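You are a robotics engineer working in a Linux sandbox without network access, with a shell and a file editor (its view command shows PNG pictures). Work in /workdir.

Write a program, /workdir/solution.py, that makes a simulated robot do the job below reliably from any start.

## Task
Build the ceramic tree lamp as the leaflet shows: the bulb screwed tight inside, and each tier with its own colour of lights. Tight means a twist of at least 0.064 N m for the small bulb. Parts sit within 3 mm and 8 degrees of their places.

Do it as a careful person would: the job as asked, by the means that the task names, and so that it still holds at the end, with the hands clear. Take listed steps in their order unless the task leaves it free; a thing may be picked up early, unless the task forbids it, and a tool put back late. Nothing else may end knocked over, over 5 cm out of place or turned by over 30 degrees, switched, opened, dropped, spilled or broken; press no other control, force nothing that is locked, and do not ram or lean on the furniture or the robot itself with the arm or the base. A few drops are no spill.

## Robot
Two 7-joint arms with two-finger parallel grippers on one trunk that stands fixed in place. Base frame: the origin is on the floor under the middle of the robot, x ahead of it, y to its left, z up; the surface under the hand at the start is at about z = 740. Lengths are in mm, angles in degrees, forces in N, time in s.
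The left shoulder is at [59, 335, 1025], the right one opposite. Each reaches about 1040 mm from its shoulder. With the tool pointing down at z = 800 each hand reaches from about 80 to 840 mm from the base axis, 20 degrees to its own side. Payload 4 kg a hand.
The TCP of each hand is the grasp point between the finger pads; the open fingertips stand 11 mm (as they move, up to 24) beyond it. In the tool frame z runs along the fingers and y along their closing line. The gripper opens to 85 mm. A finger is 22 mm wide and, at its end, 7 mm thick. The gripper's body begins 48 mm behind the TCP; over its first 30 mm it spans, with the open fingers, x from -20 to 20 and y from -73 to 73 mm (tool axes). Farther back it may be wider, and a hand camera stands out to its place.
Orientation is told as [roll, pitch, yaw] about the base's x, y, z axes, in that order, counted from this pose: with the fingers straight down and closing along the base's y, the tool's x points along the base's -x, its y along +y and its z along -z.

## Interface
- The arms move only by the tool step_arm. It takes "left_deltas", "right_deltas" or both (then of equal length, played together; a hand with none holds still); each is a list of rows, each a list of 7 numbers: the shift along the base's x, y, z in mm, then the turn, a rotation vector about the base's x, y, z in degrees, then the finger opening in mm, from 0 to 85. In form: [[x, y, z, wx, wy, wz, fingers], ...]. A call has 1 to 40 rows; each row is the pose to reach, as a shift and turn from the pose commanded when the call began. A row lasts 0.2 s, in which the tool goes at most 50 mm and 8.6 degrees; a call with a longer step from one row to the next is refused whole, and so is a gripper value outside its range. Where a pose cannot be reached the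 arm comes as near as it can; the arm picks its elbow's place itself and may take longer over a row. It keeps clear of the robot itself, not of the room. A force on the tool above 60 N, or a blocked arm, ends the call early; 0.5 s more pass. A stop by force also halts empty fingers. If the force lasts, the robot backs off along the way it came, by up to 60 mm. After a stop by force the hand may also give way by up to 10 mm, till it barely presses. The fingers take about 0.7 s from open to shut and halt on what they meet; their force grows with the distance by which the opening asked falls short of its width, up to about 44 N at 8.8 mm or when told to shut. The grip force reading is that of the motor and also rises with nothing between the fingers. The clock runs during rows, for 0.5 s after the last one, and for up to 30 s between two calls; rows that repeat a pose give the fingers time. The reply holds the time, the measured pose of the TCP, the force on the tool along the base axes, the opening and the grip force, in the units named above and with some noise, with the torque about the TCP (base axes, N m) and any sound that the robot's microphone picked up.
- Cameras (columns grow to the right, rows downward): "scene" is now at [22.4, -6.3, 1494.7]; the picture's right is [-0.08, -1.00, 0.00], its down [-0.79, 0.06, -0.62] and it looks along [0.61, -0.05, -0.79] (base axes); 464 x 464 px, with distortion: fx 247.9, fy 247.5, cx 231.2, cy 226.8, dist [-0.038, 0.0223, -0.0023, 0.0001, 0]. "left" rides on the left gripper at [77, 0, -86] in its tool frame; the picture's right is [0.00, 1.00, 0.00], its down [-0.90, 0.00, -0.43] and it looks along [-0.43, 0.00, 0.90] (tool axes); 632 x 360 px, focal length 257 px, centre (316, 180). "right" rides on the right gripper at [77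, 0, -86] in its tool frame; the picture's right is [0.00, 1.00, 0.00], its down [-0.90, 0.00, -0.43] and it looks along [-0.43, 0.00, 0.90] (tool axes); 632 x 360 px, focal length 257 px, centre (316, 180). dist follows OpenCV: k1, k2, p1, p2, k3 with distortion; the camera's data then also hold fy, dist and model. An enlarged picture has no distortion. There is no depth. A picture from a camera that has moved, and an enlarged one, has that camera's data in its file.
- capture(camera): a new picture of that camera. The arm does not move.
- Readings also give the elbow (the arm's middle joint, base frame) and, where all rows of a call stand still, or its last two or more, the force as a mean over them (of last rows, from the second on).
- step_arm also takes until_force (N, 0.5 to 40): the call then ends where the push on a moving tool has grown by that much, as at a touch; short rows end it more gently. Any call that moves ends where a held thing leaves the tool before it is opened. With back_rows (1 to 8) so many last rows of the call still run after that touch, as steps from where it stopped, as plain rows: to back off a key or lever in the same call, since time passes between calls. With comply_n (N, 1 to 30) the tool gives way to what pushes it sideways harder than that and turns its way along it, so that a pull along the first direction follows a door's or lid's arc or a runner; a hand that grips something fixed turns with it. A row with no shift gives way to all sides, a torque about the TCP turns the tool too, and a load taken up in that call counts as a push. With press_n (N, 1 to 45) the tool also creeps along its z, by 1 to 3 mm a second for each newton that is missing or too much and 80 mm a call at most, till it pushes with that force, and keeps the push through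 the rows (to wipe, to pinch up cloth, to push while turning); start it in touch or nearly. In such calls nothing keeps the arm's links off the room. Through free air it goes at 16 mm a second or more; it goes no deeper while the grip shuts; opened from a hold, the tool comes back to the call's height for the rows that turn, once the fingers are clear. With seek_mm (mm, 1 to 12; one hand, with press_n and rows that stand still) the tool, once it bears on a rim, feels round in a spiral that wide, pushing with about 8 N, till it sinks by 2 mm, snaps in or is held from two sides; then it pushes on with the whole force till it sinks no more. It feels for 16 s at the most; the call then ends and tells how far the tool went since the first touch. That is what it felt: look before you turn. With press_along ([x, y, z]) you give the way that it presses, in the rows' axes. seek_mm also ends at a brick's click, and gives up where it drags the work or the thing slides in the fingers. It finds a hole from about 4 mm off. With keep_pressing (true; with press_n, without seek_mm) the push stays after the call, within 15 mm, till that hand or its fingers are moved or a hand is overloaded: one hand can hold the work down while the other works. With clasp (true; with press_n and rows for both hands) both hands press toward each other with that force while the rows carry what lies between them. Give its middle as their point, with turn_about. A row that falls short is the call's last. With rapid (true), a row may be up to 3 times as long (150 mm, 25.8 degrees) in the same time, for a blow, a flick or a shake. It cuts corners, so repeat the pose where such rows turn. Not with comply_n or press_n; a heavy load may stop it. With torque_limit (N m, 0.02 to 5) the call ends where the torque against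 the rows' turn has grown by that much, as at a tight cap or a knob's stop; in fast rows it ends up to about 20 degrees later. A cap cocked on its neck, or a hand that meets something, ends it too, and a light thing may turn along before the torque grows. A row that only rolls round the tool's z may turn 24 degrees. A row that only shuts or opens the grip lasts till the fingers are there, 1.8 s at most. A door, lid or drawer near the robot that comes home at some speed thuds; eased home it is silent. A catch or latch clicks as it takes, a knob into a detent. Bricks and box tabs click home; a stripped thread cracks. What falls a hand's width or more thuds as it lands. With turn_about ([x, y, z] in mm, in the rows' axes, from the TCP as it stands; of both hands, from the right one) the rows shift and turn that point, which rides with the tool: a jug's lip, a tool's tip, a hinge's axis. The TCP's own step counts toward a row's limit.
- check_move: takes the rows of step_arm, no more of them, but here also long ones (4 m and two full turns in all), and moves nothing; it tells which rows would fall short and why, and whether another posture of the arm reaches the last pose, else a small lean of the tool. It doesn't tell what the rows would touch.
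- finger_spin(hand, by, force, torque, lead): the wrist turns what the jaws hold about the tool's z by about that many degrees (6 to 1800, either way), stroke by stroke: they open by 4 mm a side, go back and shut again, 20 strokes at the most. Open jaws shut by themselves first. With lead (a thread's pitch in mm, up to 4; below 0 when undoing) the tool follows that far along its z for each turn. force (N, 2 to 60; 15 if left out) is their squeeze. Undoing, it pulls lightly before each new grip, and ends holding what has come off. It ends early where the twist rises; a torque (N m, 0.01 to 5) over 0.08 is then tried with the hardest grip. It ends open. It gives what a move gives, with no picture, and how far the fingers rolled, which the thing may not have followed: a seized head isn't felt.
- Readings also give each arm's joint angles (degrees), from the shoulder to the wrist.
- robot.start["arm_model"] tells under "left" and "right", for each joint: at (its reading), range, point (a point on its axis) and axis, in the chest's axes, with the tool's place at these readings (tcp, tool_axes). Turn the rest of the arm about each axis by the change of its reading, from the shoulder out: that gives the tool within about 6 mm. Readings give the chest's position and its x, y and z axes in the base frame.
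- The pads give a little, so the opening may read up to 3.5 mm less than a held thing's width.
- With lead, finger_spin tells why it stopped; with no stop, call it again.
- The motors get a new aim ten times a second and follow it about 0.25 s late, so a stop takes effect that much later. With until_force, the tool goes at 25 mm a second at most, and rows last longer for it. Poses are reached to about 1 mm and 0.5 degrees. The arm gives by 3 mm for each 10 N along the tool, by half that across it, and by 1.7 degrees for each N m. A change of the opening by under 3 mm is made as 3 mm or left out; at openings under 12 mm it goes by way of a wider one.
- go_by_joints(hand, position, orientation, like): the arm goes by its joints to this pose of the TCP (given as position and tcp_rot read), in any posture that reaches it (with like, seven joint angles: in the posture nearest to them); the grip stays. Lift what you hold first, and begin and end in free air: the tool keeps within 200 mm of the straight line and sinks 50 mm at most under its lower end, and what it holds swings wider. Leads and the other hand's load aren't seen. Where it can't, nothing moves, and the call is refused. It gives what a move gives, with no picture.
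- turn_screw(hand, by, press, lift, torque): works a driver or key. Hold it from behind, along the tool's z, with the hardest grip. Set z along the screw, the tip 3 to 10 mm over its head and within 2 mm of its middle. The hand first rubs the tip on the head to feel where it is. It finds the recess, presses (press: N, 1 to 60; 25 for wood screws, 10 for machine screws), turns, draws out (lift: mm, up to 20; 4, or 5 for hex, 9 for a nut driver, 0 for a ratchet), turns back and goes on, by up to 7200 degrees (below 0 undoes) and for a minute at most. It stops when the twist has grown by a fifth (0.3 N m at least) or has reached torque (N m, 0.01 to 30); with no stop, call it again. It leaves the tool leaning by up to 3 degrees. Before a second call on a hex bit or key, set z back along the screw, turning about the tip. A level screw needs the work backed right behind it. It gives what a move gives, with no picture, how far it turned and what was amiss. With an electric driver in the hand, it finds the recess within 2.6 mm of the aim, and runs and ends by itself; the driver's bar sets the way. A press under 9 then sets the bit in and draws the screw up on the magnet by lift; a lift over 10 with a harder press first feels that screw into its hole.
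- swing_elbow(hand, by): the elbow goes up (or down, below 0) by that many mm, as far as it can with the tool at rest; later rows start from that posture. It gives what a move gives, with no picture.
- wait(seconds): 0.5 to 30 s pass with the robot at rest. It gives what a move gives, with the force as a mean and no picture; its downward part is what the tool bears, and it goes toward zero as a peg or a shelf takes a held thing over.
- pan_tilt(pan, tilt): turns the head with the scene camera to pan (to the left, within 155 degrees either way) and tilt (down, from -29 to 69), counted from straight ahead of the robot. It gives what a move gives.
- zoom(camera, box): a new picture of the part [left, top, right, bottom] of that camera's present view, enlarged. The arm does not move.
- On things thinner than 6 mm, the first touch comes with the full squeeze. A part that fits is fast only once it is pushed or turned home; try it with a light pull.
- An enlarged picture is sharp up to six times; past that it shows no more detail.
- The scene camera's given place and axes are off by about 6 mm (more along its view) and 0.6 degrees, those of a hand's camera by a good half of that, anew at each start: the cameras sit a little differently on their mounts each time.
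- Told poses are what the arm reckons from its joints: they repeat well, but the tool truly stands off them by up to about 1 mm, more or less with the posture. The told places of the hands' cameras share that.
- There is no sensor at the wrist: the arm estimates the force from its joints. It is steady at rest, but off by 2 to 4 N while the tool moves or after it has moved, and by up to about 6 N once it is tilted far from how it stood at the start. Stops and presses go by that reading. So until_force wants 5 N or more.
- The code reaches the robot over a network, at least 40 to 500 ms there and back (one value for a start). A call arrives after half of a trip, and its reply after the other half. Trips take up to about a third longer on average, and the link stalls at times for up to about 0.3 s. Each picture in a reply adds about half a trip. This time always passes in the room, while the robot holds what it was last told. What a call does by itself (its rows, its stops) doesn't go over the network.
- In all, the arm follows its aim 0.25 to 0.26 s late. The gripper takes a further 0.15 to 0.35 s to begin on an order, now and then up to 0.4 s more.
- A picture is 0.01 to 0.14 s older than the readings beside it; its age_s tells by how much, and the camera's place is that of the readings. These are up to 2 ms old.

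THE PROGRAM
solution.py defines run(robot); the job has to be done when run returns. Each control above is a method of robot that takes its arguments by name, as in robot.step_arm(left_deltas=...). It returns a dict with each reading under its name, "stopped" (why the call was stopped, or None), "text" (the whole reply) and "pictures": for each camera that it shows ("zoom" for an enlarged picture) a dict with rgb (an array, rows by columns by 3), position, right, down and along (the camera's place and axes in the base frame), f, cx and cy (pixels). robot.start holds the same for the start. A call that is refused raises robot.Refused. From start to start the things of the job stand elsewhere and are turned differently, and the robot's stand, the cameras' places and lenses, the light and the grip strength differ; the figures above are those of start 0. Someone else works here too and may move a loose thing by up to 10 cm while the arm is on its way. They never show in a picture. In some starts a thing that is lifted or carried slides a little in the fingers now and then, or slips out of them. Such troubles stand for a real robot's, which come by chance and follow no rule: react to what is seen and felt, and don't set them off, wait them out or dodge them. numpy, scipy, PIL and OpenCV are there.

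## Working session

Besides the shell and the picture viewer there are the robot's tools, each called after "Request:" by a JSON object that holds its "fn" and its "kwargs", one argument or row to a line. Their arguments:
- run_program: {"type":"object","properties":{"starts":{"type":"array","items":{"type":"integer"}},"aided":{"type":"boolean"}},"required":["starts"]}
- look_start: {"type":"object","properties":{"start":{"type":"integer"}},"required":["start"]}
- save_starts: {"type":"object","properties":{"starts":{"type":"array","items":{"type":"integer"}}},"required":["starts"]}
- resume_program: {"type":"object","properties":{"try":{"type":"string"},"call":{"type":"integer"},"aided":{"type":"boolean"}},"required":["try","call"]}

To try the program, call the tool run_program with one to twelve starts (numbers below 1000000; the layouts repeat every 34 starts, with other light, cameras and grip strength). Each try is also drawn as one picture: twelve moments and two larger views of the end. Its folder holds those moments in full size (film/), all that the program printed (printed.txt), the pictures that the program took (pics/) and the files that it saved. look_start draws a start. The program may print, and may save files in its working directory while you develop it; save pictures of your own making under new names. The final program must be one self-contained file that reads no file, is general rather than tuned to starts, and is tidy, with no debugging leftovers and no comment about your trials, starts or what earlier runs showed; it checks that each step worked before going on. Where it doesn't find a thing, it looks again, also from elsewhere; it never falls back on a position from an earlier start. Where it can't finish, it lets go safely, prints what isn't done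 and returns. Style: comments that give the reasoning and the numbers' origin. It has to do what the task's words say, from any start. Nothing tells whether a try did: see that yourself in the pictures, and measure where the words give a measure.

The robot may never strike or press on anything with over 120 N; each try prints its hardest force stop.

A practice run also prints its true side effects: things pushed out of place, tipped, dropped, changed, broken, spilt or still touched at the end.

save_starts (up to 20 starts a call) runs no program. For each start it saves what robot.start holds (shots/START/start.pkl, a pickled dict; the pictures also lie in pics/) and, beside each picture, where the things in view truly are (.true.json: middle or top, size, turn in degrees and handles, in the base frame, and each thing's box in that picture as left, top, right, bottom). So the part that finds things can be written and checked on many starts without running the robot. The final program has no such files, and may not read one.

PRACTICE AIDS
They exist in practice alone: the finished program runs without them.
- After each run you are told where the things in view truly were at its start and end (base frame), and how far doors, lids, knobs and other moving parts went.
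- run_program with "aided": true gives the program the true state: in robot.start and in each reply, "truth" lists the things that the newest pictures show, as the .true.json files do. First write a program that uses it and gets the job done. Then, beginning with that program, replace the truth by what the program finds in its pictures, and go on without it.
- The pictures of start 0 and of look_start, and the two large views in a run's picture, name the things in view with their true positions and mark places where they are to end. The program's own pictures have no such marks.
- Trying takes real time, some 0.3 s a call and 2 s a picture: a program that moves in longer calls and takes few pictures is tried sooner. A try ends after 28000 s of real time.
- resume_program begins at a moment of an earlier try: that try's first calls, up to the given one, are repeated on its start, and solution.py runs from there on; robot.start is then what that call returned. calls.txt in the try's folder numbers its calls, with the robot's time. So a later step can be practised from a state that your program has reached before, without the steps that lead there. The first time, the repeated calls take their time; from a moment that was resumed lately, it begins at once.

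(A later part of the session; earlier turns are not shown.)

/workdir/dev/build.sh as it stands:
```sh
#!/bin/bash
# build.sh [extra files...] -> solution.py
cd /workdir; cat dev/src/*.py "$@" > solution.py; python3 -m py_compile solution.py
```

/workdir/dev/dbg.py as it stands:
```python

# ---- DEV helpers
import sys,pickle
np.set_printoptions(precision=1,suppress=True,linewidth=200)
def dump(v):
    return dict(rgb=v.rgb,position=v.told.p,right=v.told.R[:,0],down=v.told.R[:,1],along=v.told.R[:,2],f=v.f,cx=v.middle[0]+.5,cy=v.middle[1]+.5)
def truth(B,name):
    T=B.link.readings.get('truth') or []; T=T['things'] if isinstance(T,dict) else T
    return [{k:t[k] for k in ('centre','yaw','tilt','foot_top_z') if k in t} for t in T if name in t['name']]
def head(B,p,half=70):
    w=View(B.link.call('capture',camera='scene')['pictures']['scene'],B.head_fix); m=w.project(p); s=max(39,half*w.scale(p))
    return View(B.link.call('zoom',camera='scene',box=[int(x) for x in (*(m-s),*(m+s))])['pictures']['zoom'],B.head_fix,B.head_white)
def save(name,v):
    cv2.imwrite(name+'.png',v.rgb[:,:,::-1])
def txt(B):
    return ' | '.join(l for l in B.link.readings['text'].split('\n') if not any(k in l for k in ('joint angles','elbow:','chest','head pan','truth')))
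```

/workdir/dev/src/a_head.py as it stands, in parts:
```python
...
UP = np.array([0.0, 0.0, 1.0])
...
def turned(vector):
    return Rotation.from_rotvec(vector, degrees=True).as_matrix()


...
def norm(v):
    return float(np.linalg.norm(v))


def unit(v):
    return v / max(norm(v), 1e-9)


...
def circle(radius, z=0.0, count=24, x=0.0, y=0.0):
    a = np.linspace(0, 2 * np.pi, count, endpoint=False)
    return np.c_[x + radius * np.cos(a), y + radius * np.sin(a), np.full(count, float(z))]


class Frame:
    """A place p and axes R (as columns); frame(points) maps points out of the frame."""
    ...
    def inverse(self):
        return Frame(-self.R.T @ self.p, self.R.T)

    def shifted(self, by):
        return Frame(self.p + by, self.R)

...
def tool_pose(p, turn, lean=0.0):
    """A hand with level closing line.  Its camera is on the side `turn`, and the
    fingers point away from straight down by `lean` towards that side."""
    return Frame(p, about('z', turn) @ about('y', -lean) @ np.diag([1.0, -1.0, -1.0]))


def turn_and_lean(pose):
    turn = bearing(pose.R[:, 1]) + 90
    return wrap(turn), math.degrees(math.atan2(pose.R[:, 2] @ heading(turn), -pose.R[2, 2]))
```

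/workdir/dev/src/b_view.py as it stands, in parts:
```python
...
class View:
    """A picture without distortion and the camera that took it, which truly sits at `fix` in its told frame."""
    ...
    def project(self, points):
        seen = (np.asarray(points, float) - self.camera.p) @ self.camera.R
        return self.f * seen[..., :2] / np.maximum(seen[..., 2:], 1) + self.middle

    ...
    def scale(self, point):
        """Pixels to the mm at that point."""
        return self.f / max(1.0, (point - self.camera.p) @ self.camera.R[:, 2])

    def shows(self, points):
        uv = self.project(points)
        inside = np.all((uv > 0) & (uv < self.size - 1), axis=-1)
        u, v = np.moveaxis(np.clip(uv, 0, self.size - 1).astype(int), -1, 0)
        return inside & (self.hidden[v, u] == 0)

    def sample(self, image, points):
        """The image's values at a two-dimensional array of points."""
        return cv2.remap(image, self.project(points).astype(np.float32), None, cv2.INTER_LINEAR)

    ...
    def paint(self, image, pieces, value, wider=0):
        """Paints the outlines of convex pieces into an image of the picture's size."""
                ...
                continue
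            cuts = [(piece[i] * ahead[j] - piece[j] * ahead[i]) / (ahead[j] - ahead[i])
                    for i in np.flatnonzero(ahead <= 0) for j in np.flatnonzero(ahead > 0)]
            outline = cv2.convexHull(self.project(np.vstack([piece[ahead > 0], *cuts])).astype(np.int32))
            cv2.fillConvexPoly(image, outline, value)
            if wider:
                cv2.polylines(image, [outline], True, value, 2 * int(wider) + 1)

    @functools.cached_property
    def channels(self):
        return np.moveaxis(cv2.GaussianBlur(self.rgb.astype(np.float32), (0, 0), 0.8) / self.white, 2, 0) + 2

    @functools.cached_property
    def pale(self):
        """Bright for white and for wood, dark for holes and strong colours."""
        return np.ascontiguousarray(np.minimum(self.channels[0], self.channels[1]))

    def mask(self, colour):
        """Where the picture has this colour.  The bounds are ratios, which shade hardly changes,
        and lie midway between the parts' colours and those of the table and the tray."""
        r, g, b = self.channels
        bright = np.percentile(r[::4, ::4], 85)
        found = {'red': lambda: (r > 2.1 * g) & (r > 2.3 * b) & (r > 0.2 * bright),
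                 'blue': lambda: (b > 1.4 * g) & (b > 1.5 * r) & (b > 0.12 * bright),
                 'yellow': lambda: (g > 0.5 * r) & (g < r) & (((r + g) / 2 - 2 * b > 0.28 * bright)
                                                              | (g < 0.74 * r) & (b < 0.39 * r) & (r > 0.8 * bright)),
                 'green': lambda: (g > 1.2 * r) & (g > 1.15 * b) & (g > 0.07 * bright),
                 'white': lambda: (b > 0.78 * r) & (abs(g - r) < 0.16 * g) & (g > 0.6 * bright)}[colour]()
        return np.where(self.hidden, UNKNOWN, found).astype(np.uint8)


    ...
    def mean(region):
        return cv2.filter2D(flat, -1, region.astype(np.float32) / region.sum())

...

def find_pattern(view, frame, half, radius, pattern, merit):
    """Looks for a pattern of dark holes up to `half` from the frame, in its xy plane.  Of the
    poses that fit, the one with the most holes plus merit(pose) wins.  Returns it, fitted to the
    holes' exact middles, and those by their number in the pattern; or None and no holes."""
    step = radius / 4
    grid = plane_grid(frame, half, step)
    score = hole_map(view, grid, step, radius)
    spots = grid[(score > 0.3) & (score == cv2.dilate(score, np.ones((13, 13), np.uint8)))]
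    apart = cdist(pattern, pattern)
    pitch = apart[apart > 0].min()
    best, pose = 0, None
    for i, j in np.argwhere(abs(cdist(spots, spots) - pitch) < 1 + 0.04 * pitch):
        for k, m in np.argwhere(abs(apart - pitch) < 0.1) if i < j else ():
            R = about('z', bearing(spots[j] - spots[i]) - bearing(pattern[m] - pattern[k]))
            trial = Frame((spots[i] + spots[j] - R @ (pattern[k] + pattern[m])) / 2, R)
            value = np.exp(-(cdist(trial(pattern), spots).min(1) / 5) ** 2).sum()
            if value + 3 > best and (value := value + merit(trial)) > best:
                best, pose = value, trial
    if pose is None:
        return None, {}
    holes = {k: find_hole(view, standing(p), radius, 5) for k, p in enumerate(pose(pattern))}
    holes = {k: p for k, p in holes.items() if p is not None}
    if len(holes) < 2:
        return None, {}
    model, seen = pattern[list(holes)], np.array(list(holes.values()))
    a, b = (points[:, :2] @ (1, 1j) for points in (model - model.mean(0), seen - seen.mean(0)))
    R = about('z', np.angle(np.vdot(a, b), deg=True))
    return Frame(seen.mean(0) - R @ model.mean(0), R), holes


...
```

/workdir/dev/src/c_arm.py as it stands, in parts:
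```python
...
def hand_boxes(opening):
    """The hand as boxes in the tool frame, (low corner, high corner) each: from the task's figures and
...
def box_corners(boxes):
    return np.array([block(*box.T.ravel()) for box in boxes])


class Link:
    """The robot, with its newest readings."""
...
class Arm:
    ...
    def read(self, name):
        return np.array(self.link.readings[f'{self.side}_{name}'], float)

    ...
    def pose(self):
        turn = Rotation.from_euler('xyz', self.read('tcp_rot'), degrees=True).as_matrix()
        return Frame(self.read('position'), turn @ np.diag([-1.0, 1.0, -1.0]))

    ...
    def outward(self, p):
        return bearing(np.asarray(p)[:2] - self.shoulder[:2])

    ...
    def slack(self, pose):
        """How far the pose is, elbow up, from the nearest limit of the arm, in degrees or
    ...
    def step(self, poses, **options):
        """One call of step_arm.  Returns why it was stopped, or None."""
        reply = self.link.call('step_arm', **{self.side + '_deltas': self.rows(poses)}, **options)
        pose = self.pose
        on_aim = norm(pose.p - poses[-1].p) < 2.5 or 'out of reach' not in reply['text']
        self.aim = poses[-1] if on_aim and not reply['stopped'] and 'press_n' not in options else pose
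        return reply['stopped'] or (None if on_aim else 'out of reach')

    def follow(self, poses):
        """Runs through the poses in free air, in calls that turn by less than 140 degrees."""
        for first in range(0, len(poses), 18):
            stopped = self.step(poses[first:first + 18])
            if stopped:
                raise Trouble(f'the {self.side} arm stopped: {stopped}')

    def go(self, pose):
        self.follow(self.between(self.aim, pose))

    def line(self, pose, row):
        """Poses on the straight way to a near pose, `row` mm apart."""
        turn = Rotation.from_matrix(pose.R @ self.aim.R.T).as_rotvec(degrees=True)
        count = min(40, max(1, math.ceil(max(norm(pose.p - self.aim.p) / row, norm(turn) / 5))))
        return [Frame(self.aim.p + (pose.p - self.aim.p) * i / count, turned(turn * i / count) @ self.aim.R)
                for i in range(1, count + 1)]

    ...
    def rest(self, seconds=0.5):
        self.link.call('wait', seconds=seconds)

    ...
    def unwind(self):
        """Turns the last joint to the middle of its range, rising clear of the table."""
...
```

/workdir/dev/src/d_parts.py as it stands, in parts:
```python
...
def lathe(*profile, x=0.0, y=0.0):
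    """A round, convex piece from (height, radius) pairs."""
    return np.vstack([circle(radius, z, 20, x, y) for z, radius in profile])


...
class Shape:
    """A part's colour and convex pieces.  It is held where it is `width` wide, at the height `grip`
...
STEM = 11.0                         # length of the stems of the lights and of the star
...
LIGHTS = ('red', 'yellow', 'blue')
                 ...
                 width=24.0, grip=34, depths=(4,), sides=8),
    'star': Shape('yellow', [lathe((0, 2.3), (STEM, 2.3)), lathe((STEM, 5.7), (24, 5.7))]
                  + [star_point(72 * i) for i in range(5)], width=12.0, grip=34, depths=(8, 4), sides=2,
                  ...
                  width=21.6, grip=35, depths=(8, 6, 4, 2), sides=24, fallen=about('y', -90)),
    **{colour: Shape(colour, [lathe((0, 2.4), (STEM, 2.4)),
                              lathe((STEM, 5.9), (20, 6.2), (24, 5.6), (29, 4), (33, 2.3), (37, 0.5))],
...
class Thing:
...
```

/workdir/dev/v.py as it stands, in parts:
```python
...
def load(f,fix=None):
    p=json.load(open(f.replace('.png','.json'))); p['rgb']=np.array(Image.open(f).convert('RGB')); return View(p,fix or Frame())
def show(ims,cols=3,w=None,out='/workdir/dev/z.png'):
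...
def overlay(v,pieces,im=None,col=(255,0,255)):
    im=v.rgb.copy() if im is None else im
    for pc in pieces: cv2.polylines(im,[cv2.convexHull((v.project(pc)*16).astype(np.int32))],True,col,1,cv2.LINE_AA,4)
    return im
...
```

```bash
cd /workdir/runs; cat > ../dev/cl.sh <<'E'
#!/bin/bash
sed "s/'centre': //g; s/'foot_top_z': //g; s/'yaw': //g; s/'tilt': /t/g; s/\.0,/,/g; s/\.0\]/]/g; s/array//g; s/  */ /g; s/\(\.[0-9]\)[0-9][0-9][0-9]*/\1/g" "$@"
E
chmod +x ../dev/cl.sh; for s in 9 1; do echo == $s; ../dev/cl.sh 020_start$s/log.txt | grep -v -e lifted -e gripped -e refit | cut -c1-170 | awk '/^take/{printf "\n"} {printf "%s |", $0}' | sed 's/ light//; s/rest [^|]*|/|/' | cut -c1-520; done
```

```text
== 9
calibration right [-2.7 -3.8 2.4 -0.2 0. 0.1 3. 0.2 0.3 -0.1] [517.9 -15.9 758.3] 63 0.0 |base [ 604.8 -111.8 740. ] -40.2 [{[605, -112, 763], -130, t0, [740, 786]}] |
take large tier right 2.1 [40. 16.] [772.6 -6.9 812.2] | hover [ 605.4 -112.3 799.3] -40.3 [{[605, -112, 829], 140, t0, [799, 860]}] goal [ 604.8 -111.8 774. ] -40.2 | down True [ 605. -112.2 774.3] [ 0.3 1.2 -1.6] |[{[605, -112, 804], 140, t0, [774, 834]}] | seat (([ 605.1, -112.9, 774.3]), -40.5) [{[605, -112, 804], 140, t0, [774, 834]}] |
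take red right 0.9 [15. 0.] [ 631.2 -253.6 780.2] | hole [0.1 0.3 0. ] lean (150, -2.8e-18) offset 0 | down True [ 658.4 -157.7 783.2] [-0.4 -0.6 1.4] | [ 658.3 -158.4 783.3] [{[659, -158, 802], -180, t0, [783, 820]}] [{[605, -113, 804], 140, t0, [774, 834]}] | after [{[659, -158, 801], -180, t0, [783, 820]}] [{[605, -113, 804], 140, t0, [774, 834]}] |
take red right 0.9 [45. 0.] [ 395.1 -200.2 780.2] | hole [-0.4 -0.1 0. ] lean (150.2, -3.2e-17) offset 0 | down True [551.5 -67.8 783. ] [-0.1 -0.9 1.3] | [551.9 -67.5 783.3] [{[552, -67, 801], 22, t0, [783, 820]}] [{[605, -112, 804], 140, t0, [774, 834]}] | after [{[552, -67, 801], 22, t0, [783, 820]}] [{[605, -112, 804], 140, t0, [774, 834]}] |
take red right 1.9 [30. -8.] [ 320.3 -170.7 780. ] | hole [-0.1 -0.1 0. ] lean (30.4, -8.1) offset 1.5 | down True [ 560.5 -167.5 793.9] [0.2 2. 1.5] | [ 559.6 -166.1 783.3] [{[562, -168, 812], -105, t1, [794, 831]}] [{[605, -112, 804], 140, t0, [774, 834]}] | after [{[560, -166, 801], -109, t0, [783, 820]}] [{[605, -112, 804], 140, t0, [774, 834]}] |
take red right 2.9 [45. 16.] [650.4 141.8 779.4] | hole [-0.6 0.6 0. ] lean (45.2, 15.8) offset 2.5 | down True [651.5 -59.5 783. ] [-0.7 -0.7 1.9] | [650.6 -59.7 783.3] [{[652, -60, 802], -140, t2, [783, 820]}] [{[605, -112, 804], 138, t0, [774, 834]}] | after [{[652, -60, 801], -140, t0, [783, 820]}] [{[605, -112, 804], 138, t0, [774, 834]}] |
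take medium tier right 0.1 [46. 0.] [ 506.3 -254.3 811.8] | hover [ 605.3 -114.3 848. ] -40.3 [{[607, -115, 877], -130, t0, [848, 906]}] goal [ 605.1 -112.9 822.3] -40.5 | down True [ 604. -113.9 831.4] [-1.1 0.5 -0.3] |[{[606, -115, 861], -130, t1, [831, 891]}] | seat (([ 605.3, -112.7, 831.7]), -41.6) [{[605, -113, 851], -131, t0, [822, 880]}] |
take yellow right 1.1 [-30. 0.] [442. 5.6 780.2] | hole [5. 0.2 0. ] lean (0.0, 0.2) offset 0 | down False [ 663.7 -110.4 836.3] [0.7 0.2 3.1] | [ 657.2 -109.6 841. ] [{[663, -110, 854], -167, t1, [836, 873]}] [{[613, -113, 859], -131, t15, [808, 910]}] | after [{[657, -108, 849], -162, t0, [831, 868]}] [{[605, -112, 851], -131, t0, [822, 880]}] |
take yellow right 0.9 [45. 0.] [382.2 -40.6 780.2] | hole [4.9 0.2 0. ] lean (0.1, -9.1e-18) offset 1 | down True [ 558.6 -117.2 842.2] [-0.5 1.1 1.1] | [ 553.4 -115.7 841. ] [{[559, -118, 861], -89, t1, [842, 879]}] [{[605, -112, 851], -131, t0, [822, 880]}] | after [] [{[605, -112, 851], -131, t0, [822, 880]}] |
take yellow right 1.1 [-30. 0.] [477.2 38.6 780.2] | hole [-0.9 5.5 0. ] lean (90.0, -0.1) offset 2 | down False [604. -53.9 838.1] [-0.1 1.6 4.5] | [602.3 -60.8 841. ] [{[604, -53, 856], 16, t0, [837, 875]}] [{[605, -107, 857], -132, t11, [812, 902]}] | after [{[597, -71, 852], -7, t48, [834, 871]}] [{[605, -112, 851], -130, t0, [822, 880]}] |no plan |
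take small tier right 0.1 [49. 0.] [ 374.2 -302.1 810.5] | hover [ 605.6 -113.3 903.3] -41.6 [{[605, -113, 931], -132, t0, [903, 959]}] goal [ 605.3 -112.7 877.7] -41.6 | down False [ 605.8 -112.8 867.9] [-0.4 -0.2 4.8] |[{[606, -113, 896], -132, t0, [868, 924]}] | seat (([ 605.8, -113.3, 867.9]), -41.7) [{[606, -113, 896], -132, t0, [868, 924]}] |
take blue right 1.4 [45. 0.] [506.1 79. 780.2] | hole [ 0.4 -0. 0. ] lean (-44.6, -0.2) offset 0 | down False [ 633.8 -137. 876.4] [-2.9 1.5 6.7] | [ 632.7 -137.3 878.2] [{[634, -138, 895], -118, t1, [876, 914]}] [{[608, -115, 898], -131, t6, [865, 931]}] | after [{[633, -137, 895], -118, t0, [877, 914]}] [{[606, -113, 896], -131, t0, [868, 924]}] |
take blue right 2.0 [30. 0.] [ 345.9 -153. 780.2] | hole [-0.3 0.5 0. ] lean (45.0, -0.1) offset 0 | down False [630.3 -85.7 876.7] [-1.7 -0.6 6.8] | [629.8 -86.5 878.2] [{[631, -86, 895], 42, t0, [877, 914]}] [{[607, -112, 896], -133, t1, [867, 925]}] | after [{[631, -86, 895], 42, t0, [877, 914]}] [{[606, -112, 896], -133, t0, [868, 924]}] |
take blue right 2.2 [30. -8.] [ 338.3 -206.9 778. ] | hole [0.6 1.2 0. ] lean (135.1, -8.2) offset 0 | down True [579.6 -89.1 876.9] [ 0.7 -0.3 1.2] | [579. -89.4 878.2] [{[579, -88, 896], 93, t0, [877, 914]}] [{[606, -112, 896], -133, t0, [868, 924]}] | after [{[579, -88, 895], 93, t0, [877, 914]}] [{[606, -112, 896], -133, t0, [868, 924]}] |
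take blue right 4.3 [45. 24.] [663.8 210.4 776.5] | hole None lean (45.0, 23.8) offset 0 | down True [ 582.2 -139.4 877.2] [-1.7 -1.2 0.5] | [ 581.9 -140.2 878.2] [{[582, -140, 896], -60, t0, [877, 914]}] [{[605, -113, 896], -132, t0, [868, 924]}] | after [{[582, -140, 895], -60, t0, [877, 914]}] [{[605, -113, 896], -132, t0, [868, 924]}] |
== 1
calibration right [-0.2 -2.3 -0.4 -0. 0. 0.3 1.5 -1.9 -0.7 -0.3] [ 553.4 -121.9 757.3] 65 0.1 |base [ 720.8 -226.7 740. ] -39.2 [{[721, -227, 763], -39, t0, [740, 786]}] |
take large tier right 4.7 [42. 32.] [858.7 -86.1 812.1] | hover [ 721. -226.5 800. ] -39.0 [{[720, -225, 829], -39, t0, [799, 860]}] goal [ 720.8 -226.7 774. ] -39.2 | down True [ 721.1 -226.4 774.4] [-1. 1.3 1.7] |[{[720, -225, 804], -39, t0, [774, 835]}] | seat (([ 721.3, -226.2, 774.6]), -39.1) [{[720, -225, 804], -39, t0, [774, 834]}] |
take red right 0.9 [0. 0.] [ 627.7 -175.5 780.2] | hole [0.4 0.2 0. ] lean (-15.1, 0.2) offset 0 | down False [ 667.3 -181.2 782.3] [-2.8 0.2 10.6] | [ 667. -182. 783.6] [{[667, -180, 801], -163, t0, [782, 819]}] [{[720, -225, 805], -40, t2, [772, 839]}] | after [{[667, -180, 801], -163, t0, [783, 820]}] [{[720, -226, 804], -40, t0, [774, 834]}] |
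take red right 0.9 [0. 0.] [509.3 -62.6 780.2] | hole [-2. 1.1 0. ] lean (74.7, 0.2) offset 0 | down False [ 675.6 -279.5 782.1] [-2.8 -0.8 10.5] | [ 677.1 -280.4 783.6] [{[675, -280, 801], -123, t1, [782, 820]}] [{[720, -226, 805], -40, t1, [773, 836]}] | after [{[675, -279, 801], -123, t0, [783, 820]}] [{[720, -226, 804], -39, t0, [774, 834]}] |
take red right 1.9 [30. 8.] [692.8 70.5 780. ] | hole [-0.2 0.5 0. ] lean (45.0, 8.0) offset 1.5 | down False [ 767.1 -172.4 782.7] [-5.7 -0.3 10.7] | [ 765.5 -171.9 783.6] [{[766, -173, 801], -2, t0, [783, 820]}] [{[720, -226, 804], -41, t0, [774, 835]}] | after [{[766, -173, 801], -1, t0, [783, 820]}] [{[720, -226, 804], -41, t0, [774, 834]}] |
take red right 2.4 [-45. 8.] [ 453.7 -133.9 781.5] | hole [-0.9 -1.9 0. ] lean (-44.9, 8.1) offset 2.5 | down True [ 773.3 -273. 786.8] [0.5 2.6 2.2] | [ 775.6 -270.4 783.6] [{[773, -273, 802], -168, t5, [783, 821]}] [{[720, -226, 804], -41, t0, [774, 834]}] | after [{[773, -272, 801], -168, t0, [783, 820]}] [{[720, -226, 804], -41, t0, [774, 834]}] |
take medium tier right 0.1 [-32. 0.] [ 557.2 -351.1 811.8] | hover [ 720.5 -228.2 848.2] -39.1 [{[718, -228, 877], 141, t0, [848, 907]}] goal [ 721.3 -226.2 822.6] -39.1 | down True [ 721.2 -226.2 821.9] [-1.1 1. 2. ] |[{[719, -227, 851], 141, t0, [822, 880]}] | seat (([ 719.7, -227.1, 822. ]), -39.1) [{[719, -227, 851], 141, t0, [822, 880]}] |
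take yellow right 0.9 [30. 0.] [546.6 -18.4 780.2] | hole [-0.6 0.4 0. ] lean (90.0, 0.1) offset 0 | down False [ 725.2 -279.4 830.2] [-0.3 -0.1 10. ] | [ 725. -278.9 831.3] [{[726, -279, 849], 164, t1, [830, 868]}] [{[720, -228, 852], 142, t2, [820, 884]}] | after [{[726, -279, 849], 164, t0, [831, 868]}] [{[719, -227, 851], 142, t0, [822, 880]}] |
take yellow right 1.0 [0. 0.] [ 393.5 -179. 780.2] | hole [-0.9 0.3 0. ] lean (90.2, 0.3) offset 1 | down False [ 714.9 -174.5 830. ] [-1.1 0.7 7.6] | [ 714.4 -175.4 831.3] [{[716, -175, 849], 17, t1, [830, 867]}] [{[720, -226, 853], 140, t3, [819, 886]}] | after [{[716, -175, 849], 17, t0, [831, 868]}] [{[720, -227, 851], 140, t0, [822, 880]}] |
take yellow right 2.0 [-15. 8.] [ 614.6 -258. 780. ] | hole [0.7 0.9 0. ] lean (0.1, 8.1) offset 2 | down True [ 667.7 -235.7 836.6] [-3.1 0.2 6.2] | [ 668. -232.4 831.3] [{[667, -237, 855], 130, t3, [836, 874]}] [{[712, -233, 859], 137, t18, [807, 911]}] | after [] [{[720, -226, 851], 141, t0, [822, 880]}] |
take yellow right 4.2 [-45. 8.] [584.5 -6.5 781.5] | hole [1.7 1.7 0. ] lean (0.2, 8.3) offset 0 | down True [ 773.6 -219.8 831. ] [-1.3 0.1 5. ] | [ 771.5 -221.8 831.3] [{[773, -219, 850], 22, t2, [831, 868]}] [{[721, -226, 851], 143, t0, [822, 880]}] | after [{[773, -219, 849], 22, t0, [831, 868]}] [{[721, -226, 851], 143, t0, [822, 880]}] |
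take small tier right 1.1 [46. 0.] [ 358.4 -307.8 810.5] | hover [ 719.5 -226.1 893.7] -39.0 [{[718, -227, 922], -129, t0, [894, 950]}] goal [ 719.7 -227.1 868. ] -39.1 | down True [ 720.3 -226.2 867.8] [ 0. -0.1 4.1] |[{[719, -227, 896], -129, t0, [868, 924]}] | seat (([ 719.8, -226.7, 867.8]), -38.9) [{[719, -227, 896], -129, t0, [868, 924]}] |
take blue right 1.8 [-15. 0.] [ 494.7 -430.4 778.2] | hole [-1.3 0.5 0. ] lean (135.0, 0.1) offset 0 | down True [ 690.3 -203.8 879.2] [-0.5 0.1 5.3] | [ 691.8 -204.1 878.1] [{[690, -203, 896], -78, t1, [877, 914]}] [{[718, -226, 896], -129, t0, [868, 924]}] | after [{[690, -203, 895], -78, t0, [877, 914]}] [{[718, -226, 896], -129, t0, [868, 924]}] |
take blue right 2.5 [15. -8.] [ 333.9 -236.6 778. ] | hole [-0.9 -0.6 0. ] lean (-134.9, -8.1) offset 0 | down False [ 696.3 -255.3 876.9] [-1.5 2. 9.9] | [ 697.2 -254.7 878.1] [{[696, -255, 895], -87, t0, [877, 914]}] [{[719, -226, 896], -128, t0, [868, 925]}] | after [{[696, -255, 895], -87, t0, [877, 914]}] [{[719, -226, 896], -128, t0, [868, 924]}] |no plan |no plan |
```

```bash
cd /workdir
cat >> dev/v.py <<'E'
def records(run):
    for d in pickle.load(open(f'/workdir/runs/{run}/data.pkl','rb')):
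        v=View(d['view'],Frame(*d['fix']),d['white']); v.tag=d['tag']; v.hand=Frame(*d['hand']); v.opening=d['opening']
        v.load=d['load'] and Thing(d['load'][0],Frame(*d['load'][1:])); v.held=v.load and Thing(v.load.kind,v.hand*v.load.pose); v.tree=[Thing(k,Frame(p,R)) for k,p,R in d['tree']]
        v.paint(v.hidden,v.hand(box_corners(hand_boxes(round(v.opening))[:8])),1,wider=0.012*v.f)
        yield v
def crop(v,im,pts,size=(200,300)):
    uv=v.project(pts); m=(uv.min(0)+uv.max(0))/2; s=size[1]/np.ptp(uv[:,1])
    return cv2.warpAffine(im,np.array([[s,0,size[0]/2-s*m[0]],[0,s,size[1]/2-s*m[1]]]),size)
E
cd dev; cat > t15.py <<'E'
from v import *
ims=[]
for s in (9,11,2,1):
    for v in records(f'020_start{s}'):
        if v.tag=='hover' and v.load.kind in LIGHTS:
            im=crop(v,overlay(v,v.held.pieces),np.vstack([v.held.skin,v.held.pose(circle(7,-15))]),(170,300)); cv2.putText(im,f'{s} l{turn_and_lean(v.hand)[1]:.0f}',(2,14),0,.5,(255,255,0)); ims.append(im)
show(ims,11)
E
python3 t15.py
```

```text
(no output)
```

View /workdir/dev/z.png

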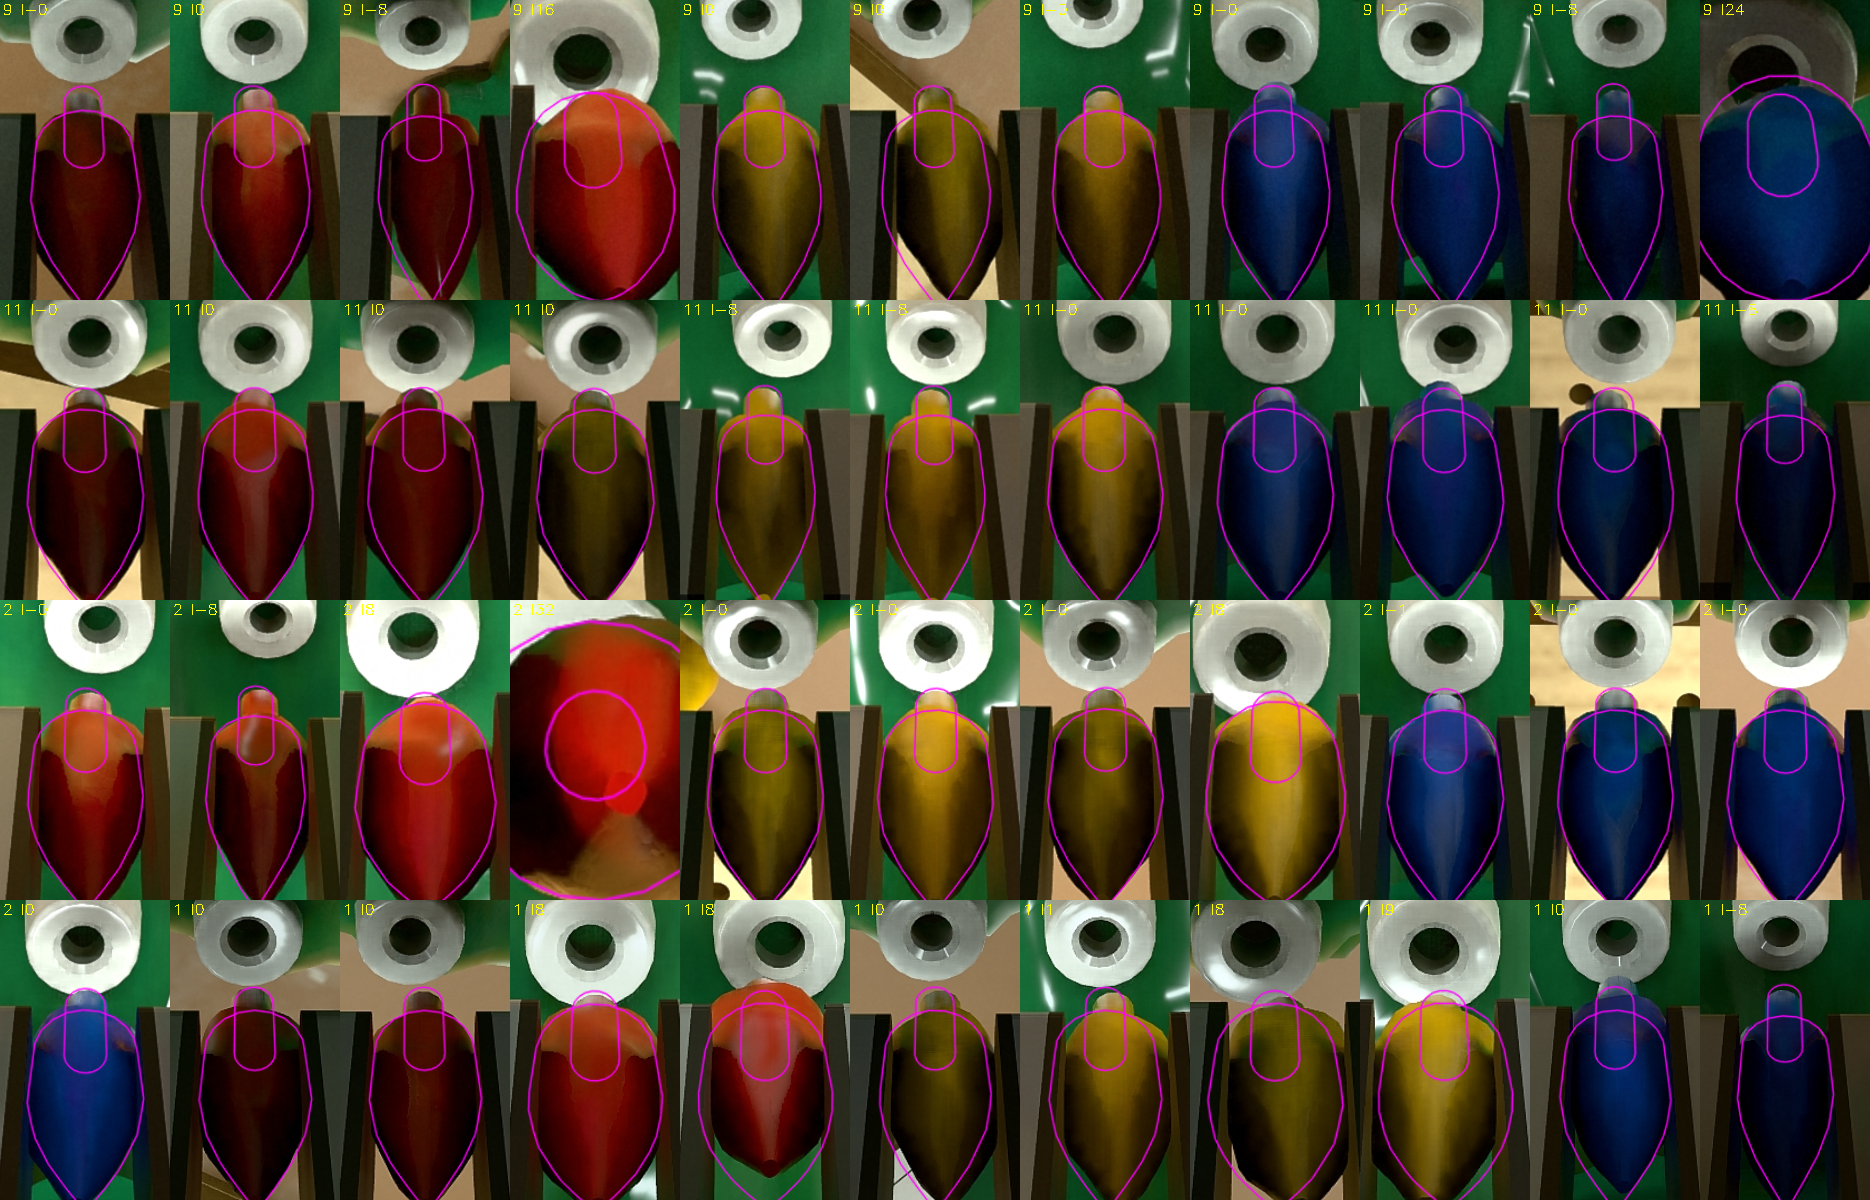

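```bash
cd /workdir && cat > dev/e11.py <<'E'
def run(robot):
    sys.stdout=open('log.txt','w',buffering=1); np.set_printoptions(precision=2)
    L=Link(robot); arm=Arm(L,'right'); arm.unwind(); rng=np.random.default_rng(1); D=[]
    for k in range(10):
        p=np.array([rng.uniform(520,720),rng.uniform(-230,-60),rng.uniform(1010,1040)])
        P=tool_pose(p,arm.outward(p)+rng.uniform(-140,140),rng.choice([0,0,-8,8]))
        if arm.slack(P.shifted(UP*30))<0: continue
        arm.go(P.shifted(UP*26)); arm.rest(); e0=arm.pose.p-arm.aim.p; row=dict(e0=e0,tr=[])
        comp=np.zeros(3); o=[]
        for rep in range(4):
            if rep: arm.follow(arm.line(P.shifted(comp+UP*26),6))
            es=[]
            for h in (14,7,1.5):
                arm.step(arm.line(P.shifted(comp+UP*h),2.0)); e=arm.pose.p-P.p-UP*h; f=arm.read('ft_force'); arm.rest()
                es.append(np.r_[arm.pose.p-P.p-UP*h,arm.read('mean force')[2]])
                if rep==3 and h==14: comp=comp-es[-1][:3]
            o.append(es)
            if rep in (1,): comp=comp-es[0][:3]
            if rep==2: comp=np.zeros(3)
        print(k,np.round(turn_and_lean(P)),e0)
        for es in o: print('   ',*es)
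E
dev/build.sh dev/dbg.py dev/e11.py
```

```text
(no output)
```

Request:
{"fn": "run_program", "kwargs": {
  "starts": [9]
}}

```text
start 9: the program ran to its end; ended at 321 s after 235 calls; force stops 0; side effects: none; picture: runs/021_start9/film.png
truly, at the start (base frame, mm): lamp base middle [605.0, -112.0, 763.0], turned -130.0 degrees; large tree tier middle [776.0, -4.0, 770.0], turned -140.0 degrees; red twist light middle [654.0, 146.0, 758.0], turned -139.0 degrees; red twist light middle [631.0, -253.0, 758.0], turned 46.0 degrees; red twist light middle [395.0, -200.0, 758.0], turned -83.0 degrees; medium tree tier middle [506.0, -254.0, 769.0], turned -134.0 degrees; yellow twist light middle [442.0, 6.0, 758.0], turned 162.0 degrees; yellow twist light middle [477.0, 39.0, 758.0], turned -104.0 degrees; yellow twist light middle [383.0, -40.0, 758.0], turned -44.0 degrees; yellow twist light middle [828.0, 94.0, 758.0], turned 140.0 degrees; small tree tier middle [374.0, -302.0, 768.0], turned -131.0 degrees; blue twist light middle [668.0, 216.0, 758.0], turned -59.0 degrees; blue twist light middle [507.0, 80.0, 758.0], turned -29.0 degrees; tree tip middle [710.0, 121.0, 761.0], turned -145.0 degrees; star middle [403.0, -130.0, 774.0], turned -135.0 degrees; small bulb middle [750.0, -164.0, 751.0], turned -135.0 degrees
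truly, at the end (base frame, mm): lamp base middle [605.0, -112.0, 763.0], turned -130.0 degrees; large tree tier middle [776.0, -4.0, 770.0], turned -140.0 degrees; red twist light middle [654.0, 146.0, 758.0], turned -139.0 degrees; red twist light middle [631.0, -253.0, 758.0], turned 46.0 degrees; red twist light middle [395.0, -200.0, 758.0], turned -83.0 degrees; red twist light middle [318.0, -172.0, 758.0], turned -105.0 degrees; medium tree tier middle [506.0, -254.0, 769.0], turned -134.0 degrees; yellow twist light middle [442.0, 6.0, 758.0], turned 162.0 degrees; yellow twist light middle [477.0, 39.0, 758.0], turned -104.0 degrees; yellow twist light middle [383.0, -40.0, 758.0], turned -44.0 degrees; yellow twist light middle [828.0, 94.0, 758.0], turned 140.0 degrees; small tree tier middle [374.0, -302.0, 768.0], turned -131.0 degrees; blue twist light middle [668.0, 216.0, 758.0], turned -59.0 degrees; blue twist light middle [507.0, 80.0, 758.0], turned -29.0 degrees; blue twist light middle [337.0, -208.0, 758.0], turned -12.0 degrees; blue twist light middle [346.0, -152.0, 758.0], turned 28.0 degrees
```

```bash
cd /workdir/runs/021_start9; sed 's/  */ /g' log.txt
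```

```text
0 [151. 0.] [ 0.34 -0.18 0.08]
 [ 0.24 0.22 -0.12 1.16] [-0.06 0.42 0.18 0.42] [ 0.34 0.22 -0.12 1.12]
 [ 0.14 0.22 0.28 -0.37] [ 0.04 0.52 0.28 -0.21] [ 0.04 0.32 0.08 -0.12]
 [ 0.04 0.32 -0.42 -0.25] [ 0.44 -0.28 -0.02 0.61] [ 0.44 0.12 -0.32 0.29]
 [0.34 0.02 0.38 1.1 ] [ 0.14 -0.28 0.18 -0.13] [ 0.04 0.12 -0.42 1.15]
1 [38. 0.] [-0.07 0.69 -0.38]
 [-0.17 -0.11 0.32 0.45] [-0.07 -0.11 0.62 0.17] [ 0.23 0.19 -0.38 -0.23]
 [ 0.13 -0.01 -0.48 1.16] [ 0.03 -0.21 -0.28 0.14] [ 0.23 -0.01 -0.08 0.93]
 [ 0.33 -0.31 0.62 0.21] [ 0.73 -0.01 0.72 0.62] [ 0.53 -0.01 0.82 1.08]
 [ 0.33 0.39 0.22 -0.47] [ 0.03 0.19 -0.08 0.33] [0.33 0.29 0.12 0.19]
2 [-21. 0.] [ 0.29 0.1 -0.24]
 [0.29 0.1 0.06 1.11] [0.39 0.4 0.06 0.89] [0.59 0.1 0.26 0.43]
 [ 0.49 0. -0.34 1.13] [ 0.59 0. -0.14 0.05] [ 0.69 0. 0.66 -0.45]
 [-0.31 0.2 -0.04 0.39] [-0.11 -0.1 0.56 0.04] [ 0.09 0. 0.26 -0.05]
 [-0.11 0.1 0.06 0.2 ] [0.29 0.1 0.26 0.9 ] [0.19 0.1 0.06 0.14]
3 [-8. 8.] [ 0.26 -0.09 0.28]
 [0.26 0.11 0.28 0.04] [ 0.56 0.01 0.08 -0.22] [ 0.26 -0.09 -0.02 0.34]
 [ 0.06 -0.19 0.18 0.58] [ 0.66 0.21 -0.22 0.19] [ 0.26 -0.19 0.28 0.17]
 [-0.24 0.41 -0.22 0.96] [ 0.16 0.31 -0.32 -0.29] [ 0.16 0.41 -0.62 0.79]
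 [0.36 0.31 0.18 0.12] [-0.04 -0.29 -0.32 0.67] [ 0.06 -0.39 -0.32 -0.18]
4 [-45. 0.] [ 0.31 -0.19 -0.21]
 [ 0.31 -0.19 -0.11 -0.06] [ 0.21 -0.09 0.29 0.92] [ 0.21 -0.19 0.09 -0.07]
 [0.01 0.41 0.19 0.71] [ 0.01 0.41 -0.21 0.58] [ 0.21 0.31 -0.11 1.06]
 [-0.19 -0.29 -0.21 0.55] [ 0.01 -0.29 -0.11 -0.83] [ 0.01 -0.29 -0.31 0.5 ]
 [ 0.91 -0.09 -0.01 0.69] [-0.39 0.31 0.19 0.9 ] [-0.99 0.01 0.39 0.34]
6 [19. 0.] [-0.38 0.09 -0.4 ]
 [ 0.42 -0.01 0.5 1.41] [ 0.22 -0.01 -0.4 0.74] [ 0.22 -0.21 -0.3 0.84]
 [ 0.32 -0.01 0. 0.82] [ 0.12 -0.01 0.1 1.04] [ 0.42 -0.11 -0.1 0.62]
 [ 0.22 0.09 -0.4 -0.46] [0.22 0.09 0.2 0.95] [0.22 0.19 0.1 0.18]
 [ 0.22 -0.11 0.5 0.63] [-0.08 -0.01 -0.2 0.98] [ 0.12 -0.01 -0.1 1.55]
7 [139. 0.] [ 0.1 0.36 -0.59]
 [ 0.2 0.16 0.31 -0.59] [ 0.1 0.66 -0.09 -0.32] [ 0.1 -0.24 -0.39 0.66]
 [ 0.3 -0.14 0.31 1.51] [0.4 0.56 0.31 0.45] [ 0.2 -0.34 -0.09 0.74]
 [0. 0.06 0.11 1.44] [-0.4 0.46 -0.09 0.85] [-0.3 0.26 -0.59 0.01]
 [-0.2 -0.14 0.41 1.44] [ 0.1 0.16 -0.09 0.82] [ 0.2 0.66 -0.19 0.46]
8 [-100. 0.] [ 0.38 -0.36 -0.18]
 [ 0.48 -0.36 -0.28 -0.43] [-0.42 -0.46 0.32 -0.17] [ 0.08 -0.26 0.12 0.27]
 [-0.22 -0.46 -0.08 0.21] [-0.12 -0.26 -0.28 1.03] [-0.12 -0.26 0.42 0.43]
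 [0.58 0.54 0.22 0.68] [0.18 0.84 0.52 1.42] [0.08 0.34 0.02 0.66]
 [-0.02 -0.16 -0.28 0.99] [-0.22 -0.16 0.52 1.22] [ 0.18 -0.16 0.32 -0.21]
```

```bash
cd /workdir && python3 - <<'E'
p='dev/src/d_parts.py'; s=open(p).read()
s=s.replace("Shape(colour, [lathe((0, 2.4), (STEM, 2.4)),","Shape(colour, [lathe((0, 1.8), (1, 2.4), (STEM, 2.4)),")
s=s.replace("[lathe((0, 2.3), (STEM, 2.3)), lathe((STEM, 5.7)","[lathe((0, 1.8), (1, 2.4), (STEM, 2.4)), lathe((STEM, 5.7)")
open(p,'w').write(s)
p='dev/src/b_view.py'; s=open(p).read()
s=s.replace('''    def mask(self, colour):''','''    @functools.cached_property
    def slopes(self):
        """The relative change of each colour from pixel to pixel, along u and along v."""
        levels = cv2.GaussianBlur(np.log(self.rgb.astype(np.float32) + 20), (0, 0), 1.3)
        return np.gradient(levels, axis=1), np.gradient(levels, axis=0)

    def mask(self, colour):''')
s=s.replace('''def find_pattern(''','''def contour(view, pieces, spacing):
    """Points along the joint outline of convex pieces, with its normals in the picture."""
    hulls = [piece[cv2.convexHull(view.project(piece).astype(np.float32), returnPoints=False)[:, 0]] for piece in pieces]
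    outlines = [view.project(hull).astype(np.float32) for hull in hulls]
    points, normals = [], []
    for hull, outline in zip(hulls, outlines):
        ring = np.vstack([hull, hull[:1]])
        length = np.r_[0, np.cumsum(np.linalg.norm(np.diff(view.project(ring), axis=0), axis=1))]
        steps = np.arange(0, length[-1], spacing * view.scale(hull[0]))
        here, ahead = (np.array([np.interp(steps + k, length, axis) for axis in ring.T]).T for k in (0, 1))
        for point, uv, onward in zip(here, view.project(here), view.project(ahead)):
            if all(cv2.pointPolygonTest(other, tuple(uv), True) < -1 for other in outlines if other is not outline):
                points.append(point)
                normals.append(unit(onward - uv)[::-1] * (1, -1))
    return np.array(points), np.array(normals)


def edge_strength(view, points, normals):
    """How well each row of points lies on edges with these normals, 0 to 1; hidden points count as 0.3."""
    along_u, along_v = (view.sample(slope, points) for slope in view.slopes)
    across = np.linalg.norm(along_u * normals[:, :1] + along_v * normals[:, 1:], axis=-1)
    along = np.linalg.norm(along_v * normals[:, :1] - along_u * normals[:, 1:], axis=-1)
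    strength = np.maximum(across - along, 0)
    return np.where(view.shows(points), strength / (strength + 0.06), 0.3).mean(-1)


def find_pattern(''')
open(p,'w').write(s)
E
cd dev; cat > t16.py <<'E'
from v import *
import time
def fit_held(view,hand,load,axes):
    shape=load.shape; pose=hand*load.pose; pivot=pose(shape.grip*UP)
    fw=np.cross(hand.R[:,1],-UP)
    x=np.zeros(4)
    def posed(x): 
        R=turned(x[3]*hand.R[:,1]); return Frame(pivot+R@(pose.p-pivot)+x[0]*fw+x[1]*hand.R[:,1]-x[2]*UP,R@pose.R)
    for k,ax in enumerate(axes):
        cur=posed(x); pts,n=contour(view,[cur(p) for p in shape.pieces],0.7); ok=view.shows(pts); pts,n=cur.inverse()(pts[ok]),n[ok]
        turns=x[3]+np.array(ax[3]); sh=np.array(list(itertools.product(*ax[:3])))+x[:3]
        off=sh@np.array([fw,hand.R[:,1],-UP])
        S=np.array([edge_strength(view,posed(np.array([0,0,0,t]))(pts)[None]+off[:,None],n) for t in turns])
        i,j=np.unravel_index(S.argmax(),S.shape); x=np.r_[sh[j],turns[i]]
    return x,S.max(),posed(x)
ar=np.arange; ims=[]
for s in (9,11,2,1):
    o=[]
    for v in records(f'020_start{s}'):
        if v.load and v.load.kind in LIGHTS:
            t0=time.time()
            x,sc,p=fit_held(v,v.hand,v.load,[([0],ar(-1.5,1.6,.3),ar(-2,9,.3),ar(-8,8.1,1)),([0],ar(-.3,.31,.1),ar(-.6,.61,.1),ar(-1,1.1,.25))])
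            o.append(f'{x[1]:5.1f}{x[2]:5.1f}{x[3]:5.1f} {sc:.2f} |')
            if s==1 or s==9: ims.append(crop(v,overlay(v,Thing(v.load.kind,p).pieces),np.vstack([v.held.skin,v.held.pose(circle(7,-8))]),(120,200)))
            if v.tag=='hover': print(s,v.load.kind[:3],f'{turn_and_lean(v.hand)[1]:3.0f}',*o); o=[]
print(time.time()-t0)
show(ims,15)
E
python3 t16.py
```

```text
9 red  -0   0.3 -1.9 -4.0 0.53 |   0.0 -1.0  1.0 0.67 |  -0.1 -0.6  1.8 0.65 |
9 red   0   0.7 -0.1  1.2 0.51 |   0.8 -0.3  1.8 0.65 |   0.5  0.0  2.8 0.69 |
9 red  -8   1.1  0.2  3.0 0.50 |   1.1  0.0  2.5 0.60 |   1.4  0.1  2.0 0.65 |
9 red  16   1.2 -1.6  3.0 0.62 |   0.8 -0.8  1.5 0.71 |   1.1 -0.9  2.8 0.76 |
9 yel   0  -0.1 -0.3  2.5 0.57 |   0.4 -0.2  2.2 0.65 |   0.4 -0.2  2.2 0.70 |
9 yel   0   1.2  0.9  0.5 0.54 |   1.1  0.2  0.2 0.63 |   0.6  1.6 -1.5 0.59 |
9 yel  -0  -0.1 -0.3  1.2 0.60 |  -0.1 -0.6  1.2 0.70 |   0.0 -0.9  2.2 0.70 |
9 blu  -0   0.9  0.8  2.2 0.65 |   0.7  0.3  2.0 0.67 |   0.5  0.9  3.0 0.59 |
9 blu  -0   1.1  0.1  1.5 0.67 |   1.0 -0.1  1.5 0.77 |   0.9  0.6  2.5 0.65 |
9 blu  -8   0.7 -0.1  1.5 0.65 |   0.7  0.0  1.5 0.69 |   0.5 -1.2  2.2 0.55 |
9 blu  24   1.0 -1.2 -2.8 0.58 |   0.8 -1.6 -2.5 0.61 |   0.5 -0.8 -4.8 0.56 |
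11 red  -0   0.8  0.0  1.2 0.58 |   0.5  0.0  1.0 0.72 |   0.6  0.3  1.2 0.78 |
11 red   0   0.0  0.5  2.2 0.55 |  -0.1  0.2  1.5 0.64 |  -0.1  0.4  1.2 0.69 |
11 red   0   0.0  0.6  1.2 0.58 |  -0.1  0.4  1.2 0.70 |  -0.7  0.6  1.5 0.75 |
11 yel   0  -0.5  0.1  0.8 0.58 |  -0.4  0.0  1.0 0.69 |  -0.3  0.0  1.0 0.79 |
11 yel  -8  -0.5 -0.5  1.2 0.54 |  -0.7 -0.3  1.0 0.67 |  -0.3  0.3  2.0 0.68 |
11 yel  -8   0.0  0.1  4.0 0.54 |  -0.3  0.7 -2.0 0.63 |  -0.5 -0.2  3.0 0.71 |
11 yel  -0  -0.2  0.3  1.8 0.58 |   0.1  0.8  1.5 0.72 |   0.0  0.7  3.0 0.69 |
11 blu  -0   0.6  0.4  1.8 0.63 |   0.7 -0.3 -2.0 0.67 |   0.4  0.4  2.0 0.70 |
11 blu  -0  -0.2  1.6  1.8 0.59 |   0.0  1.0  1.2 0.59 |  -0.1  1.9  2.0 0.55 |
11 blu  -0  -0.3  0.4  1.0 0.61 |  -0.8 -0.4  1.0 0.65 |  -0.8  0.3  1.2 0.70 |
11 blu  -8   0.0  1.0  2.5 0.67 |   0.1  0.9  2.5 0.60 |   0.3  1.6  2.2 0.61 |
2 red  -0   0.3  0.0  2.5 0.56 |   0.3 -0.1  2.2 0.64 |   0.6 -0.5  1.8 0.73 |
2 red  -8   0.9  0.2  2.2 0.62 |   1.1 -0.2  2.0 0.72 |   0.8 -0.4  2.0 0.76 |
2 red   8   0.4 -1.0  0.8 0.67 |   0.4 -0.6  1.5 0.77 |   0.3 -0.8  1.2 0.74 |
2 red  32   1.6 -2.3 -3.0 0.34 |  -0.3  1.0  3.0 0.33 |   0.5 -2.6  3.5 0.51 |
2 yel  -0   0.5  0.1  1.8 0.51 |   0.0  0.2  2.5 0.58 |   0.1  0.2  2.0 0.68 |
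2 yel  -0  -0.1 -0.7  2.2 0.53 |   0.0 -0.8  2.2 0.68 |   0.0 -0.3  2.5 0.63 |
2 yel  -0  -0.4  0.3  1.8 0.50 |  -0.7  0.0  1.8 0.64 |  -0.4 -0.1  2.0 0.67 |
2 yel   8  -0.3 -0.5  1.2 0.44 |  -0.4 -0.5  1.0 0.51 |   0.0 -1.5  0.2 0.63 |
2 blu  -1  -0.1  0.2  1.8 0.64 |  -0.3 -0.3  1.5 0.72 |  -0.3 -1.0  1.2 0.64 |
2 blu  -0   0.6  0.1  1.8 0.63 |   0.4 -0.3  1.8 0.62 |   0.2  0.0  1.8 0.71 |
2 blu  -0   0.7  0.3  2.0 0.65 |   0.6  0.4  1.5 0.69 |   0.6  0.2  2.0 0.78 |
2 blu   0  -0.4  1.2  0.8 0.58 |  -0.3  1.2  1.0 0.61 |   0.0  0.5  0.5 0.53 |
1 red   0  -0.1  0.1  2.2 0.58 |  -0.5  0.0  2.5 0.68 |  -0.3  0.3  2.0 0.63 |
1 red   0  -0.6  0.2  0.0 0.38 |  -0.3  1.3 -1.2 0.49 |  -0.2 -0.5  1.5 0.72 |
1 red   8   0.1 -1.1 -1.0 0.55 |   0.0 -0.7  1.2 0.67 |   0.2 -0.5  1.0 0.64 |
1 red   8  -0.2  1.0  1.2 0.48 |  -0.1 -2.0 -4.0 0.55 |   0.5  4.5  0.0 0.59 |
1 yel   0   0.9 -0.2  1.5 0.54 |   1.0 -0.2  1.2 0.63 |   1.0 -0.2  1.2 0.64 |
1 yel   1   0.7  0.2  0.5 0.55 |   0.7  0.4 -0.2 0.69 |   1.2 -0.3  1.0 0.70 |
1 yel   8   1.7 -0.1  1.2 0.52 |   1.2  0.4  0.2 0.56 |   1.1 -0.2  0.0 0.63 |
1 yel   9  -0.9  0.4  0.2 0.53 |  -0.9  0.6  0.2 0.57 |  -0.9  0.0  0.2 0.63 |
1 blu   0   0.4  0.2  1.5 0.63 |   0.1  0.2  1.8 0.65 |   0.5  2.6  2.5 0.55 |
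1 blu  -8  -0.9 -0.1  1.5 0.69 |  -0.3 -0.2  1.5 0.72 |  -0.3 -0.8  1.8 0.63 |
0.0747833251953125
```

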